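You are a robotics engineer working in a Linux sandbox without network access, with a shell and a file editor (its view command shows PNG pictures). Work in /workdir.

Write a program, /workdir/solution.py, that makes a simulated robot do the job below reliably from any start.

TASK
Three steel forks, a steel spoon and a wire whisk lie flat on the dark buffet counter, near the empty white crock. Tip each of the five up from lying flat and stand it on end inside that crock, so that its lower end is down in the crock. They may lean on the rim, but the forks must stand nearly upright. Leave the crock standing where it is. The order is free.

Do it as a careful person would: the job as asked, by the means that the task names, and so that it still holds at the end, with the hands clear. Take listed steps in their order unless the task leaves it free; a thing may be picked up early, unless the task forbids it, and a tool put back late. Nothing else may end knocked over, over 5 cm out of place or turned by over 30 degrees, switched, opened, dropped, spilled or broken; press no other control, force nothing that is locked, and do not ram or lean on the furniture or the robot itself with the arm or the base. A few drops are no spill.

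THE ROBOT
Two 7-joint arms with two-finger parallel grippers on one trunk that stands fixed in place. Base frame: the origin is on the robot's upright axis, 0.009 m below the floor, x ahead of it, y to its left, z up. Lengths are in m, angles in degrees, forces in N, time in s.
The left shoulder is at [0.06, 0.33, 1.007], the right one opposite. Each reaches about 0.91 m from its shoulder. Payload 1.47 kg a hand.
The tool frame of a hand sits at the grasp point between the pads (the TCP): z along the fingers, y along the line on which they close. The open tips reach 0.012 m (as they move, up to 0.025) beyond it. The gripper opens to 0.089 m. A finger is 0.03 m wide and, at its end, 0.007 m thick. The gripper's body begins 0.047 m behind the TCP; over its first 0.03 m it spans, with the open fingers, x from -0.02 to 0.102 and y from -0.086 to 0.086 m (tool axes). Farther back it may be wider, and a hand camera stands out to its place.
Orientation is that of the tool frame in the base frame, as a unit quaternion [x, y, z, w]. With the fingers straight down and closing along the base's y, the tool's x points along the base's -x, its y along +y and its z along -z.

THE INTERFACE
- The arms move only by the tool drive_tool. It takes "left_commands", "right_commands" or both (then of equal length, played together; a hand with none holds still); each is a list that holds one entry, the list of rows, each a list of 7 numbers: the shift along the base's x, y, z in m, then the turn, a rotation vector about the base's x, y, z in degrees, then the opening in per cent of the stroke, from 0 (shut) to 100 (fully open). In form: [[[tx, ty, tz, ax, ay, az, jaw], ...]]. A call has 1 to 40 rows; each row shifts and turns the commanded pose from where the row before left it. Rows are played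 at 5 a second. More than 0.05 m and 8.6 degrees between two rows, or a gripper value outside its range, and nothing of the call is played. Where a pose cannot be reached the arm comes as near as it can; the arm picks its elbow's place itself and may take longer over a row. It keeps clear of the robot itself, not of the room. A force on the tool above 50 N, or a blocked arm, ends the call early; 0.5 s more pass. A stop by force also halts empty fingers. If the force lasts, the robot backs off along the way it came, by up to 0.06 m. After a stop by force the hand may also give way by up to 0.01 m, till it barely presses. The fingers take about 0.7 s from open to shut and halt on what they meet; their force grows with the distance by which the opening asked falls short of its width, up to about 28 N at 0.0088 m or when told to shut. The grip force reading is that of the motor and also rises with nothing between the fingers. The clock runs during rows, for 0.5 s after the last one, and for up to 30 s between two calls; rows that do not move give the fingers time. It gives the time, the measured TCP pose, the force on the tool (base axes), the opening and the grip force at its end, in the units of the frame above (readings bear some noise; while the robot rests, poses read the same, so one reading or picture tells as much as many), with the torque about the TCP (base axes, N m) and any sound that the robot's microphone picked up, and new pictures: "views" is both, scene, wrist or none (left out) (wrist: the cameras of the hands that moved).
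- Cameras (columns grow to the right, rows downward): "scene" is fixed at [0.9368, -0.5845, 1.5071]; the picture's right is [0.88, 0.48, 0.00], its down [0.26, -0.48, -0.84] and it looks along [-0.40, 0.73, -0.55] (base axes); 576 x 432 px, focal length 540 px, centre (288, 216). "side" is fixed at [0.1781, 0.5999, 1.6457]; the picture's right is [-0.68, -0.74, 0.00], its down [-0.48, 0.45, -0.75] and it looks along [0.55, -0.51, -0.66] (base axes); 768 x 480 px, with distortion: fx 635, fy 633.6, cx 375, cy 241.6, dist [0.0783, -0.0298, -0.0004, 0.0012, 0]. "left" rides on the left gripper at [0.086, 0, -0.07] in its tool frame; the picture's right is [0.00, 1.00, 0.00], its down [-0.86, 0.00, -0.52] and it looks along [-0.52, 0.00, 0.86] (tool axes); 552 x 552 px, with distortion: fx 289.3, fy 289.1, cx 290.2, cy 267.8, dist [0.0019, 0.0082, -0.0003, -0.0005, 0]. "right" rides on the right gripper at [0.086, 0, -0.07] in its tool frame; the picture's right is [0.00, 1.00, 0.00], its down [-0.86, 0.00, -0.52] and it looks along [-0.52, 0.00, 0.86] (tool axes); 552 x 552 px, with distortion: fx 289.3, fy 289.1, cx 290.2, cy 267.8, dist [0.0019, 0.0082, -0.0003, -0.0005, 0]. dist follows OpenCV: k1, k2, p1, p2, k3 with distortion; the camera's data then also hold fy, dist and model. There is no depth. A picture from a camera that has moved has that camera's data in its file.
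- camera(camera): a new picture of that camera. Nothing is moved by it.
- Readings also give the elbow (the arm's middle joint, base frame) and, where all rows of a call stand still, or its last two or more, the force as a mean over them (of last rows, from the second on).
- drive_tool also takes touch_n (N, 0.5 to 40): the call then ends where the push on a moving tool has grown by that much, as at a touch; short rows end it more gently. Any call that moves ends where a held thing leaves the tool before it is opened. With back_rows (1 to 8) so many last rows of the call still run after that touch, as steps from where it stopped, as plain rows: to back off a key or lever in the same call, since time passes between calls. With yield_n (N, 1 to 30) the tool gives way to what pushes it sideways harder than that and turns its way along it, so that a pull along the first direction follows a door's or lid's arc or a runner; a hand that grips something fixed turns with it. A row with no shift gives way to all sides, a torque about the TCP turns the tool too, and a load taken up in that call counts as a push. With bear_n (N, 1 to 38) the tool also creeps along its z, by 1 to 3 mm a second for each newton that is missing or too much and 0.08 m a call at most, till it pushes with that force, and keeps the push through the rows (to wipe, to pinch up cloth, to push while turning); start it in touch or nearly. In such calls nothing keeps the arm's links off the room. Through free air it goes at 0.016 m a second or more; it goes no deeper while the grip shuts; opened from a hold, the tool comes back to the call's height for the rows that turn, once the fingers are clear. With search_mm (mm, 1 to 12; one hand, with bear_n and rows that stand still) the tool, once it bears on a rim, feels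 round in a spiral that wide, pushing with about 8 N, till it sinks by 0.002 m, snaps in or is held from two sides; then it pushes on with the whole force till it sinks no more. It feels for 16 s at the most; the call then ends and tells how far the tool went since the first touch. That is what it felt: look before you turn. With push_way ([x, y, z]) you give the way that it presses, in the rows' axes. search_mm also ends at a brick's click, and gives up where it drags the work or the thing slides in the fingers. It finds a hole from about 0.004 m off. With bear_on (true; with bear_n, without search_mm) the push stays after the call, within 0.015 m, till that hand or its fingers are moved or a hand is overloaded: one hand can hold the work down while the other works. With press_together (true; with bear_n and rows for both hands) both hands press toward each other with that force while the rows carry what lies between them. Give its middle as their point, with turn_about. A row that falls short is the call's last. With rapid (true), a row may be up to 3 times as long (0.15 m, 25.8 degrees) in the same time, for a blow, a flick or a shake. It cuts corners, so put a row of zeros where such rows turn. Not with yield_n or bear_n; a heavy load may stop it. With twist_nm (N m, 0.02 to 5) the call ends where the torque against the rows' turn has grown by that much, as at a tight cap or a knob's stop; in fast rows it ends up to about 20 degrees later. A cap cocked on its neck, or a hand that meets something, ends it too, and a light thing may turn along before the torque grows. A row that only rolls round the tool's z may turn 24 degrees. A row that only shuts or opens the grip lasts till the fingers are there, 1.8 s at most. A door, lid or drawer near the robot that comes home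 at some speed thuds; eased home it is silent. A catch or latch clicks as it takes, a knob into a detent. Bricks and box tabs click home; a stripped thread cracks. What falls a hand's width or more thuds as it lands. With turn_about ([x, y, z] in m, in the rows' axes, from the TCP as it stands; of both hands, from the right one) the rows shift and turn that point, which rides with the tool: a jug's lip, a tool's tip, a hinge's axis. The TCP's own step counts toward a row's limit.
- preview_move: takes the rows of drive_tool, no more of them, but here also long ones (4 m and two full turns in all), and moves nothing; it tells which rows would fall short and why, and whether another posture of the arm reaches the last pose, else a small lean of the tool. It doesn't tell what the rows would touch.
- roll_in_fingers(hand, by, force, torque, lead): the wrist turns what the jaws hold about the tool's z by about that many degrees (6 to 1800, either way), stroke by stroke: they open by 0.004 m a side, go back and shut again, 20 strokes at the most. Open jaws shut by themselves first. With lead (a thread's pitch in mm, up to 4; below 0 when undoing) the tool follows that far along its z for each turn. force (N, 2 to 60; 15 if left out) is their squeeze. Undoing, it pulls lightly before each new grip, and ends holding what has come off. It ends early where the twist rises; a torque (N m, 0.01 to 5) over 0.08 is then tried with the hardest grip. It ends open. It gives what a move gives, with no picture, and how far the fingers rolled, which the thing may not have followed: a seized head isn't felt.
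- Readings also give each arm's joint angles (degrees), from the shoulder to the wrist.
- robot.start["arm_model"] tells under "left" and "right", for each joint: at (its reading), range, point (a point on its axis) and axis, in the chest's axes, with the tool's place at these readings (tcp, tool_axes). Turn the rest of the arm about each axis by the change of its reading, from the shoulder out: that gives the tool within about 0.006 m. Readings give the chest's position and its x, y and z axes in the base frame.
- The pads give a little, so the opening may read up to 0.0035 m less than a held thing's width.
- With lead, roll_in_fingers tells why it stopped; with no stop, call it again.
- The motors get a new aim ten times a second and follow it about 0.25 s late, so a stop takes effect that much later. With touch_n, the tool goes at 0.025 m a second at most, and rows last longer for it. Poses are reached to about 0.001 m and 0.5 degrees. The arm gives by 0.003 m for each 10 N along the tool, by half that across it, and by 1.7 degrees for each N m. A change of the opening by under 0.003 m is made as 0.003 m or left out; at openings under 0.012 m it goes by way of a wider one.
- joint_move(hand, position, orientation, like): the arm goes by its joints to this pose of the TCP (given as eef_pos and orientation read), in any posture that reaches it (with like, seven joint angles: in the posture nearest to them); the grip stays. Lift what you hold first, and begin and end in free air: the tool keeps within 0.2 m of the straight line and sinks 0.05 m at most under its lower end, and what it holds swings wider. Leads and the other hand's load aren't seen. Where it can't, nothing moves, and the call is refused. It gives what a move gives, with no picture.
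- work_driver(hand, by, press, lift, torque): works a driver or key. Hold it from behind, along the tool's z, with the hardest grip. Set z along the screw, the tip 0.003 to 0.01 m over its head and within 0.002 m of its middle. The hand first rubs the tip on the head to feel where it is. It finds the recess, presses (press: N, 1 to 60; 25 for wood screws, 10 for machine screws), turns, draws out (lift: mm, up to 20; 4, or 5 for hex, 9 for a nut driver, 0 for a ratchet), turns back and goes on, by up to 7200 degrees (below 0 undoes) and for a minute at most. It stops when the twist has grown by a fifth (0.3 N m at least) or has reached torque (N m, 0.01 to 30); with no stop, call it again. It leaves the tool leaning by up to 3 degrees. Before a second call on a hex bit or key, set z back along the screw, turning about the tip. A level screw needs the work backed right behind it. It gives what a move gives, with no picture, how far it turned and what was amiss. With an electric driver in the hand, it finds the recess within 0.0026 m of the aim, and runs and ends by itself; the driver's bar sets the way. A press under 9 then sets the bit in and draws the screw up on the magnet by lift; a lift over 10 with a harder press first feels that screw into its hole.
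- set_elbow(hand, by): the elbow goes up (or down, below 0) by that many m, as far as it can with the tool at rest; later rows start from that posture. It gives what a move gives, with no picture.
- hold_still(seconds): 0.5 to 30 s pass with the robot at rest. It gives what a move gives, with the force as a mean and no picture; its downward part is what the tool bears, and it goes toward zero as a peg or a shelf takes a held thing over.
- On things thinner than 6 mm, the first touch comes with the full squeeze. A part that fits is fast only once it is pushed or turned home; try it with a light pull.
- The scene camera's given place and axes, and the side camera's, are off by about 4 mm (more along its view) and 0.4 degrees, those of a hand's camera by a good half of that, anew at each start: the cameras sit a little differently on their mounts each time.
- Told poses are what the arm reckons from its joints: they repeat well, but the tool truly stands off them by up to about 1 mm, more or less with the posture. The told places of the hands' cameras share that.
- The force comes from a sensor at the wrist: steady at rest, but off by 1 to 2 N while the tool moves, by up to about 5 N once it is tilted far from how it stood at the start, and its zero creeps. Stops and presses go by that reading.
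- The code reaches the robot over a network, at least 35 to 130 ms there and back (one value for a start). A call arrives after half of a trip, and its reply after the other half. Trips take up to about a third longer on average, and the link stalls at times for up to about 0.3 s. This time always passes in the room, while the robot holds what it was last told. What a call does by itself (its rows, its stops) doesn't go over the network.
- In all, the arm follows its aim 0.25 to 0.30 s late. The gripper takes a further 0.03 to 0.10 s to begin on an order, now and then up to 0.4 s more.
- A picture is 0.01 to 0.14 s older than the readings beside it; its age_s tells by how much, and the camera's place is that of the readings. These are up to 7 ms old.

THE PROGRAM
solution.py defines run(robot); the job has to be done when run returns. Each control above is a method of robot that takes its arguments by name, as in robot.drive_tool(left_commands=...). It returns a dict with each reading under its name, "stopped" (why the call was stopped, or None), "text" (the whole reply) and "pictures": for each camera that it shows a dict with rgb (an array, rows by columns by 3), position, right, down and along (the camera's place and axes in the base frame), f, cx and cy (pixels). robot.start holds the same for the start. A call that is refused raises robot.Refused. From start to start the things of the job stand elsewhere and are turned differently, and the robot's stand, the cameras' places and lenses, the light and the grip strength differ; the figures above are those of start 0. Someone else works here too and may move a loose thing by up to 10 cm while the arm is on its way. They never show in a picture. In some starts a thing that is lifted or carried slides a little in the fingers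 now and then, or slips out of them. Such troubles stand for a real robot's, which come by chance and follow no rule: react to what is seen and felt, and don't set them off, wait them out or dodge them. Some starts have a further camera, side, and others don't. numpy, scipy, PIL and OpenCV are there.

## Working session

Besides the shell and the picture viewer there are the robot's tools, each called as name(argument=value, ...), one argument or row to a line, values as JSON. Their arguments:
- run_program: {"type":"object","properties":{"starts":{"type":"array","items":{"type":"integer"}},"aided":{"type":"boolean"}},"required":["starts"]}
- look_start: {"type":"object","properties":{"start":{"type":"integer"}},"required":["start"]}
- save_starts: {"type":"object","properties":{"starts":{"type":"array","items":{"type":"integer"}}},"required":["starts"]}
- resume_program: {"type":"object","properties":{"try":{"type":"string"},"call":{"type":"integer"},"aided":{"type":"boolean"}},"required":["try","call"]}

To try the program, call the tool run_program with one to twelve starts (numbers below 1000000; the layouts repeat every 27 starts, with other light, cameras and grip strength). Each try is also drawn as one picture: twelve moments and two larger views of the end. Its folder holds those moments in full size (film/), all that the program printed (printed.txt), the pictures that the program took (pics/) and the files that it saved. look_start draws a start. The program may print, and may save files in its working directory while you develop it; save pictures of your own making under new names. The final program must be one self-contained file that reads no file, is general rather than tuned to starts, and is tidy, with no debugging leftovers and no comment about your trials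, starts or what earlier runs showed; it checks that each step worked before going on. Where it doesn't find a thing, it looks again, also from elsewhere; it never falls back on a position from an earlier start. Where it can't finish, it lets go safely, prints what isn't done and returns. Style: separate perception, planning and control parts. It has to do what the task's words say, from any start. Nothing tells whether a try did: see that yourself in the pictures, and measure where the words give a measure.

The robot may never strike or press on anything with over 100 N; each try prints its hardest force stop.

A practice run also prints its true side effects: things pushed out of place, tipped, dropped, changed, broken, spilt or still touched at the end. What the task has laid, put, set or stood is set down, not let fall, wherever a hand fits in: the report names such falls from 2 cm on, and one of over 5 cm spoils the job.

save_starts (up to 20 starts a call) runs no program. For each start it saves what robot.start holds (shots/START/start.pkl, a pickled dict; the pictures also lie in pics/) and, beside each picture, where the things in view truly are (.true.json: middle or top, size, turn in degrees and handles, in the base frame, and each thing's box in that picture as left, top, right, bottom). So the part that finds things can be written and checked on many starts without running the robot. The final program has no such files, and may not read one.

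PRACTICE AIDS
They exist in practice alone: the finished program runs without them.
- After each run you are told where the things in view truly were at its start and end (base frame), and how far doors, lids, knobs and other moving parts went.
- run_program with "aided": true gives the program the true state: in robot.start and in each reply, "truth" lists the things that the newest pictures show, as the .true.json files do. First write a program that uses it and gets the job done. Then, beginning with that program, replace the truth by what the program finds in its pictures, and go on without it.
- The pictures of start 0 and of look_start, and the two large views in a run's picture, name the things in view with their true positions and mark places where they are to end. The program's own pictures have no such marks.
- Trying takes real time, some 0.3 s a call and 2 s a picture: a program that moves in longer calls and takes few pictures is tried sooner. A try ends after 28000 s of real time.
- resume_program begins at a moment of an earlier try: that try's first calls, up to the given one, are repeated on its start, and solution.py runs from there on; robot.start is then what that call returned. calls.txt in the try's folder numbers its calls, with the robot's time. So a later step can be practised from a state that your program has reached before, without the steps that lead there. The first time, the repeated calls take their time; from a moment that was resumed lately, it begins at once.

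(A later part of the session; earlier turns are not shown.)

```bash
cd /workdir && ls dev runs | tail -60 && wc -l src/*.py && cat src/g_act.py
```

```text
035_start133
036_start1020
037_start1007
038_start1005
039_start1030
039_start1031
039_start1032
039_start1034
039_start1035
039_start1047
040_start1047
041_start1035
042_start1030
042_start1032
042_start1050
042_start1051
042_start1052
042_start1053
042_start1054
042_start1055
043_start1030
044_start1030
045_start1053
046_start1054
047_start1061
047_start1062
047_start1063
047_start1064
047_start1065
047_start1066
047_start1067
047_start1068
047_start1080
047_start1107
048_start1069
048_start1070
048_start1071
048_start1072
048_start1073
048_start1074
048_start1075
048_start1076
048_start1077
048_start1078
048_start1079
048_start1084
049_start1085
049_start1086
049_start1087
049_start1088
049_start1090
049_start1094
049_start1099
049_start1104
050_start1085
050_start1088
050_start1094
050_start1111
050_start1115
050_start1121
  167 src/a_head.py
  141 src/b_see.py
  242 src/c_find.py
   78 src/e_kin.py
  456 src/f_plan.py
  452 src/g_act.py
 1536 total

# ======================================================================================
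# Control
# ======================================================================================

class Trouble(Exception):
    """A step did not work."""


class Arm:
    STROKE = 0.0887

    def __init__(self, robot, side):
        self.robot, self.side, self.reply, self.jaw = robot, side, robot.start, 100.0
        self.kinematics = Kinematics(robot.start, side)
        self.camera_rise = 0.0  # makes heights that are seen agree with those that are felt

    @property
    def tool(self):
        return Pose(np.array(self.reply[f"{self.side}_eef_pos"]),
                    Rot.from_quat(self.reply[f"{self.side}_orientation"]).as_matrix())

    @property
    def posture(self):
        return np.radians(self.reply[f"{self.side}_joint angles"])

    @property
    def width(self):
        return self.reply[f"{self.side}_grip_width"]

    @property
    def holding(self):
        return self.jaw == 0 and self.width > 0.002

    def play(self, rows, **options):
        """Plays the rows; gives the reason if they were stopped."""
        for first in range(0, len(rows), 40):
            chunk = np.array(rows[first:first + 40], float).tolist()
            self.reply = self.robot.drive_tool(**{f"{self.side}_commands": [chunk]}, **options)
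            if self.reply["stopped"]:
                break
        return self.reply["stopped"]

    def drive(self, poses, step=0.015, **options):
        """Goes straight from pose to pose; gives the reason if it does not get there."""
        rows = []
        for start, end in zip([self.tool] + poses, poses):
            shift, twist = end.place - start.place, start.twist_to(end)
            count = int(max(np.linalg.norm(shift) / step, np.linalg.norm(twist) / 5)) + 1
            rows += [[*shift / count, *twist / count, self.jaw]] * count
        return self.play(rows, **options) or self.shortfall(poses[-1].place)

    def shortfall(self, place):
        return "the arm fell short" if np.linalg.norm(self.tool.place - place) > 0.01 else None

    def set_opening(self, opening, settle=0, **options):
        before, self.jaw = self.jaw, min(100.0, 100 * opening / self.STROKE)
        self.play([[0] * 6 + [jaw] for jaw in [before] * settle + [self.jaw] * 3], **options)

    def glide(self, way):
        """Takes the tool along the way, easing in and out; gives False, unmoved, if the arm would fall short."""
        poses = [self.tool] + self.kinematics.tools(way[1:])
        lengths = np.cumsum([0] + [np.linalg.norm([*(b.place - a.place) / 0.035, *a.twist_to(b) / 8]) + 1e-6
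                                   for a, b in zip(poses, poses[1:])])
        speeds = np.convolve(np.ones(int(lengths[-1]) + 1), np.ones(4))
        marks = np.append(0, np.cumsum(speeds)) / speeds.sum() * lengths[-1] * (1 - 1e-9)
        places = interp1d(lengths, [pose.place for pose in poses], axis=0)(marks)
        turns = Slerp(lengths, Rot.from_matrix([pose.turn for pose in poses]))(marks)

        def rows(kept):
            twists = (turns[kept[1:]] * turns[kept[:-1]].inv()).as_rotvec(degrees=True)
            return np.column_stack([np.diff(places[kept], axis=0), twists, np.full(len(twists), self.jaw)]).tolist()

        sketch = rows(np.linspace(0, len(marks) - 1, min(len(marks), 41)).round().astype(int))
        if f"{self.side} hand would fall short" in self.robot.preview_move(**{f"{self.side}_commands": [sketch]}):
            return False
        stopped = self.play(rows(np.arange(len(marks)))) or self.shortfall(places[-1])
        if stopped:
            raise Trouble(stopped)
        return True

    def swing(self, postures):
        """Goes by the joints from posture to posture; gives False if one of them is refused."""
        for posture, tool in zip(postures, self.kinematics.tools(postures)):
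            try:
                self.reply = self.robot.joint_move(hand=self.side, position=tool.place.tolist(),
                                                   orientation=Rot.from_matrix(tool.turn).as_quat().tolist(),
                                                   like=np.degrees(posture).tolist())
            except self.robot.Refused:
                return False
            if self.reply["stopped"]:
                raise Trouble(self.reply["stopped"])
        return True

    def lookout(self, inward):
        """A pose high before the shoulder, clear of the counter, looking that far inward."""
        shoulder = self.kinematics.shoulder
        return Pose(shoulder + [0.39, 0, 0.27], tool_turn(-np.sign(shoulder[1]) * inward, 45))

    def swing_to(self, pose):
        """Goes to a pose well clear of everything, in an easy posture."""
        postures = self.kinematics.postures(pose.place, pose.turn)
        if not any(self.swing([posture]) for posture in postures):
            raise Trouble(f"the {self.side} arm does not reach its lookout")

    def view(self):
        self.play([[0] * 6 + [self.jaw]], views="wrist")
        view = View(self.reply["pictures"][self.side], self.tool, self.width)
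        view.origin[2] += self.camera_rise
        return view


class Job:
    """Stands the utensils in the crock with one arm, while the other one watches from the side."""

    def __init__(self, robot):
        self.robot = robot
        self.arms = [Arm(robot, "left"), Arm(robot, "right")]
        self.arm = self.watcher = self.scene = self.planner = None
        self.sighting = None  # where the watching hand's camera sees the crock
        self.inside = []  # the latest views into the crock
        self.touched = False  # the counter's height has been felt

    def look_around(self):
        """Finds the crock from afar; gives its place and the views of both hands."""
        views = [View(self.robot.start["pictures"]["scene"])]
        for inward in (20, -15, 50):
            for arm in self.arms:
                arm.swing_to(arm.lookout(inward))
                views.append(arm.view())
            crock = find_crock(views)
            if crock is not None:
                return crock, views[-2:]
        raise Trouble("the crock was not found")

    def take_up_stations(self):
        crock, views = self.look_around()
        self.arm, self.watcher = sorted(self.arms, key=lambda arm: np.linalg.norm(arm.kinematics.shoulder - crock))
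        ahead = heading_of(crock)
        side = np.sign(self.watcher.kinematics.shoulder[1])
        post = crock + spin(UP, ahead) @ [-0.33, side * 0.4, 0.42]
        self.watcher.swing_to(Pose(post, tool_turn(ahead - side * 55, 65)))
        idle_hand = carried(hand_balls(Arm.STROKE) + [0, 0, 0, 0.04], self.watcher.tool)
        rough_edge = find_counter(views, crock) or Pose(crock - 0.25 * level(ahead), spin(UP, ahead))
        self.scene = Scene(rough_edge, crock, [], [], idle_hand)
        self.planner = Planner(self.arm.kinematics, self.scene)
        self.sighting, _ = fit_crock([self.watcher.view()], crock, 0.01)

    def travel(self, poses, grasp=None, like=None):
        """Goes through free air to the first of these poses that it finds a way to.

        Gliding is gentler to a load; going by the joints also brings the elbow back into place.
        """
        arm, planner = self.arm, self.planner
        balls = hand_balls(arm.width) if grasp is None else grasp.balls()
        for gliding, pose in itertools.product((like is not None, like is None), planner.free_poses(poses, balls)):
            goal = planner.posture_for([pose], *((arm.posture,) if like is None else (like, SAME_POSTURE)))
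            ways = [] if goal is None else planner.routes(arm.posture, goal, balls)
            for way in itertools.islice(ways, 4 if gliding else 1):
                if arm.glide(way) if gliding else arm.swing(planner.stops(way, balls)):
                    return
        raise Trouble("no free way was found for the arm")

    def approach(self, poses, opening, like=None):
        """Takes the empty hand to one of these poses. The fingers narrow before, but widen only there."""
        if opening < self.arm.width - 0.002:
            self.arm.set_opening(opening)
        self.travel(self.planner.free_poses(poses, hand_balls(opening)), like=like)
        if opening > self.arm.width + 0.002:
            self.arm.set_opening(opening)

    def withdraw(self):
        """Takes the hand up and back from the counter, and the arm into an easy posture."""
        tool, lookout = self.arm.tool, self.arm.lookout(0)
        try:
            self.travel([lookout])
        except Trouble:
            self.arm.drive([tool.moved(0.04 * UP - 0.04 * tool.turn[:, 2]), Pose(lookout.place, tool.turn)], 0.03)
            self.arm.swing_to(lookout)

    def check_crock(self, watched):
        """Follows the crock if the watching hand sees it moved; gives whether it stands where it was."""
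        shift = crock_shift(watched, self.sighting)
        for place in [self.sighting, self.scene.crock, *(u.pose.place for u in self.scene.standing),
                      *(view.origin for view in self.inside)]:
            place += shift
        return not shift.any()

    def look_over(self, inland, shift, tilt):
        """Views of the counter from a row of places that far in from its edge, shifted to the left."""
        counter, views = self.scene.counter, []
        for left in (0.26, 0.12, -0.02, -0.16):
            self.approach([Pose(counter([inland + farther, left + shift, 0.22]), tool_turn(heading, tilt))
                           for farther in (0, 0.04, -0.04, 0.08)
                           for heading in (heading_of(counter.turn[:, 0]), self.planner.outward)], Arm.STROKE)
            views.append(self.arm.view())
        self.check_crock(self.watcher.view())
        return views

    def map_scene(self, views):
        """Finds the crock and the counter's edge closely, and looks into the empty crock."""
        self.scene.crock, _ = fit_crock(views, self.scene.crock, 0.01)
        counter = find_counter(views, self.scene.crock)
        if counter is None:
            raise Trouble("the counter's edge was not found")
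        self.scene.counter = counter
        self.look_inside()

    def survey(self, shift):
        """Finds what lies on the counter; looks farther back and into the crock for what is unaccounted for."""
        scene, views = self.scene, self.look_over(-0.07, shift, 46)
        if not (self.touched or scene.standing):
            self.map_scene(views)
        scene.lying = find_utensils(views, scene, self.missing())
        if len(scene.lying) < len(self.missing()):
            scene.lying = find_utensils(self.look_over(0.04, shift, 52), scene, self.missing(), thorough=True)
        if len(scene.lying + scene.standing) > len(WANTED):  # one of them did not stay in the crock
            scene.standing = [utensil for utensil in scene.standing if utensil.score > 0]
        if WHISK in self.missing() and all(utensil.shape is not WHISK for utensil in scene.lying):
            self.look_inside()
            whisk = find_standing_whisk(self.inside, scene.crock)
            if whisk:
                scene.standing = [utensil for utensil in scene.standing if utensil.shape is not WHISK] + [whisk]

    def missing(self):
        """The kinds of the utensils that have not been seen standing in the crock."""
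        done = Counter(utensil.shape for utensil in self.scene.standing if utensil.score > 0) if self.scene else {}
        return list((Counter(WANTED) - Counter(done)).elements())

    def correct_heights(self, rise):
        """Moves all that has been seen up or down to where the counter was felt."""
        self.touched, self.arm.camera_rise = True, rise
        for place in [self.scene.crock, self.scene.counter.place, *(u.pose.place for u in self.scene.lying),
                      *(view.origin for view in self.inside)]:
            place[2] += rise

    def aim(self, utensil, grasp):
        """Brings the open fingers close over the utensil and corrects the grasp by a last look."""
        hover = grasp.tool.moved(HOVER * UP)
        wide = utensil.shape is WHISK and self.planner.roomy(carried(hand_balls(Arm.STROKE), hover), utensil, 0.002)
        self.approach([hover], Arm.STROKE if wide else grasp.opening, grasp.posture)  # wide fingers hide less
        if utensil.shape is not WHISK and self.arm.drive([grasp.tool.moved(0.03 * UP)], touch_n=5):
            raise Trouble("something is in the way of the fingers")
        seen = fit_utensil(utensil, [self.arm.view()], LYING)
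        if seen.score < 0.5 or np.linalg.norm(seen.pose.place - utensil.pose.place) > 0.02:
            self.scene.lying.remove(utensil)
            raise Trouble(f"the {utensil.shape.name} is no longer where it was")
        if wide:
            self.arm.set_opening(grasp.opening)
        seen.pose.place[2] = utensil.pose.place[2]
        grasp.tool = seen.pose @ utensil.pose.inverse() @ grasp.tool
        utensil.pose = seen.pose

    def pinch(self, grasp):
        """Feels for the counter on both sides of the utensil and shuts the fingers along it."""
        over = grasp.tool.moved(0.7 * (self.arm.tool.place - grasp.tool.place) * UP)
        touch = (self.arm.drive([over, grasp.tool.moved(0.009 * UP)], 0.003, touch_n=3)
                 or self.arm.drive([grasp.tool.moved(-0.02 * UP)], 0.001, touch_n=1.5))
        above = self.arm.tool.place[2] - grasp.tool.place[2]
        if not touch or above > (0.005 if self.touched else 0.01):
            raise Trouble("the fingers did not come down on the counter")
        if not self.touched:
            self.correct_heights(above)
        self.arm.set_opening(0, settle=3, bear_n=2)

    def clasp(self, grasp):
        """Lowers the fingers round the whisk or a handle's free end, and shuts them."""
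        over = grasp.tool.moved(0.9 * (self.arm.tool.place - grasp.tool.place) * UP)
        if self.arm.drive([over, grasp.tool], touch_n=3):
            if self.arm.tool.place[2] > grasp.tool.place[2] + 0.006:
                raise Trouble("the fingers came down on something")
            self.arm.drive([self.arm.tool.moved(0.003 * UP)])
        self.arm.set_opening(0)

    def pick(self, utensil, grasp):
        try:
            self.aim(utensil, grasp)
            (self.pinch if grasp.grounded else self.clasp)(grasp)
            grasp.tool = self.arm.tool
            self.arm.drive([grasp.tool.moved(0.004 * UP)], 0.002)
            if not grasp.width / 2 < self.arm.width < grasp.width + 0.02:
                self.arm.set_opening(grasp.opening)
                raise Trouble(f"the fingers missed the {utensil.shape.name}")
        except Trouble:
            self.arm.drive([self.arm.tool.moved(0.04 * UP)])
            raise
        self.scene.lying.remove(utensil)
        if not grasp.by_wires and self.arm.drive([grasp.tool.moved(0.03 * UP)], 0.008):
            raise Trouble(f"the {utensil.shape.name} did not come up with the fingers")

    def lay(self, grasp):
        """Lays the held utensil on the counter, with the tool at the grasp's pose."""
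        self.travel([grasp.tool.moved(0.03 * UP)], grasp, grasp.posture)
        self.arm.drive([grasp.tool], 0.004, touch_n=2.5)
        laid = grasp.tool @ grasp.held.pose
        place = np.append(laid.place[:2], self.scene.crock[2])
        self.scene.lying.append(Utensil(grasp.held.shape, Pose(place, spin(UP, heading_of(laid.turn[:, 0]))), 1.0))
        self.arm.set_opening(grasp.opening)
        self.arm.drive([grasp.tool.moved(HOVER * UP)])

    def shift(self, utensil, grasp, laid):
        """Moves the utensil to another place on the counter."""
        self.pick(utensil, grasp)
        laid.tool.place[2] = grasp.tool.place[2]
        self.lay(laid)

    def slide(self, grasp, laid):
        """Comes down on a utensil with shut fingers and draws it along under a light push."""
        self.approach([grasp.tool.moved(HOVER * UP)], 0, grasp.posture)
        if not self.arm.drive([grasp.tool.moved(0.028 * UP)], touch_n=4):
            self.arm.drive([grasp.tool.moved(-0.01 * UP)], 0.002, touch_n=2.5)
            end = self.arm.tool.moved(laid.tool.place - grasp.tool.place)
            self.arm.drive([end], 0.004, bear_n=3, push_way=[0, 0, -1])
        self.arm.drive([self.arm.tool.moved(HOVER * UP)])

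    def inspect(self, grasp):
        """Checks the hold and the crock's place; gives whether both are still as they were."""
        watched = self.watcher.view()
        steady = self.check_crock(watched)
        if grasp.by_wires:
            before, tool = grasp.held, self.arm.tool
            seen = fit_hanging_whisk(Utensil(WHISK, tool @ before.pose), [self.arm.view(), watched], grasp.station)
            if np.linalg.norm(seen.at(grasp.foot) - tool(before.at(grasp.foot))) > 0.008 and seen.score > 0.35:
                grasp.held, steady = Utensil(WHISK, tool.inverse() @ seen.pose, seen.score), False
        if not self.arm.holding:
            raise Trouble(f"the {grasp.held.shape.name} slipped out of the fingers")
        return steady

    def plan_insertion(self, grasp, within=np.inf):
        plan = self.planner.insertion(grasp, self.arm.posture, within)
        if plan is None:
            raise Trouble("no free place was found in the crock")
        return plan

    def lower(self, plan):
        """Sets the utensil on the crock's floor and leans it over; backs out and gives False if blocked."""
        lowest = plan.way_in[-1]
        if not self.arm.drive(plan.way_in[1:-1], 0.005, touch_n=2):
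            self.arm.drive([lowest.moved(-0.012 * UP)], 0.001, touch_n=1.5)
        higher = self.arm.tool.place[2] - lowest.place[2] + 0.0015
        if self.arm.holding and higher < 0.018:
            self.arm.drive([self.arm.tool.moved(0.0015 * UP)])
            self.arm.drive([pose.moved(higher * UP) for pose in plan.way_over], 0.002, touch_n=1.2)
            self.arm.drive([self.arm.tool.moved(-0.006 * UP)], 0.0007, touch_n=1.0)  # a foot that drops may skid
            return True
        passed = [pose for pose in plan.way_in[1:] if pose.place[2] > self.arm.tool.place[2]]
        self.arm.drive(passed[::-1] + plan.way_in[:1], 0.01)
        return False

    def insert(self, grasp, plan):
        """Lowers the upright utensil into the crock, elsewhere if it is blocked; gives how it should stand."""
        self.planner.blocked = []
        for attempt in range(6):
            self.travel(plan.way_in[:1], grasp, plan.posture)
            if self.inspect(grasp) or attempt >= 2:
                if self.lower(plan):
                    self.arm.set_opening(self.arm.width + grasp.slack)
                    self.arm.drive(plan.way_out, 0.01)
                if not self.arm.holding:
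                    return plan.standing
                self.planner.blocked.append(plan.standing)
            plan = self.plan_insertion(grasp, SAME_POSTURE)
        raise Trouble("the way into the crock is blocked")

    def stand(self, utensil, grasp):
        """Takes the utensil by its end, tips it up and stands it in the crock."""
        self.pick(utensil, grasp)
        plan = self.plan_insertion(grasp)
        self.travel(self.planner.tipping_poses(grasp, heading_of(plan.way_in[0].turn[:, 2])), grasp, plan.posture)
        tipped, posture = self.arm.tool, self.arm.posture
        try:
            self.confirm(self.insert(grasp, plan))
        finally:
            if self.arm.holding:
                self.travel([tipped], grasp, posture)

    def look_inside(self):
        views = []
        for left in (0.07, -0.07):
            self.approach(self.planner.peering_poses(left), Arm.STROKE)
            views.append(self.arm.view())
        self.inside = views

    def confirm(self, expected):
        """Looks from two sides whether the utensil stands in the crock as it was meant to."""
        self.scene.standing.append(expected)
        earlier = self.inside
        self.look_inside()
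        if expected.shape is WHISK:
            seen = find_standing_whisk(self.inside, self.scene.crock)
        else:
            seen = find_standing_flatware(expected, self.inside, earlier)
        if seen is None:
            raise Trouble(f"the {expected.shape.name} is not seen standing where it was set")
        self.scene.standing[-1] = seen

    def advance(self):
        """Does the next step; if it fails with the utensil in hand, lays that back where it was."""
        step = self.planner.next_step(self.arm.posture)
        if step is None:
            raise Trouble("nothing that is left can be taken")
        try:
            if step.action == "stand":
                self.stand(step.utensil, step.grasp)
            elif step.action == "shift":
                self.shift(step.utensil, step.grasp, step.laid)
            else:
                self.slide(step.grasp, step.laid)
        finally:
            if self.arm.holding:
                self.lay(step.grasp)
        return step

    def let_go(self):
        """Sets a held thing down on whatever is under it."""
        if self.arm.holding:
            self.arm.drive([self.arm.tool.moved(-0.3 * UP)], 0.005, touch_n=2)
            self.arm.set_opening(self.arm.width + 0.02)

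    def work(self):
        self.take_up_stations()
        failures, unsure = 0, True
        for _ in range(50):
            if not self.missing() or failures > 6:
                break
            repeats = max(0, failures - 1)
            try:
                self.let_go()
                if repeats:
                    self.withdraw()
                if failures or unsure:
                    self.survey((0.0, -0.07, 0.03)[repeats % 3])
                self.planner.variety = 2 * repeats
                step = self.advance()
                failures, unsure = 0, step.action == "slide" or (step.action == "shift" and step.utensil.score < 0.7)
            except (Trouble, self.robot.Refused) as trouble:
                print(f"Looking again: {trouble}")
                failures += 1
        self.let_go()
        self.withdraw()


def run(robot):
    job = Job(robot)
    try:
        job.work()
    except (Trouble, robot.Refused) as trouble:
        print(f"Stopped: {trouble}")
    for shape in job.missing():
        print(f"Not done: a {shape.name} is not known to stand in the crock")
    if not job.missing():
        print("All five stand in the crock")
```

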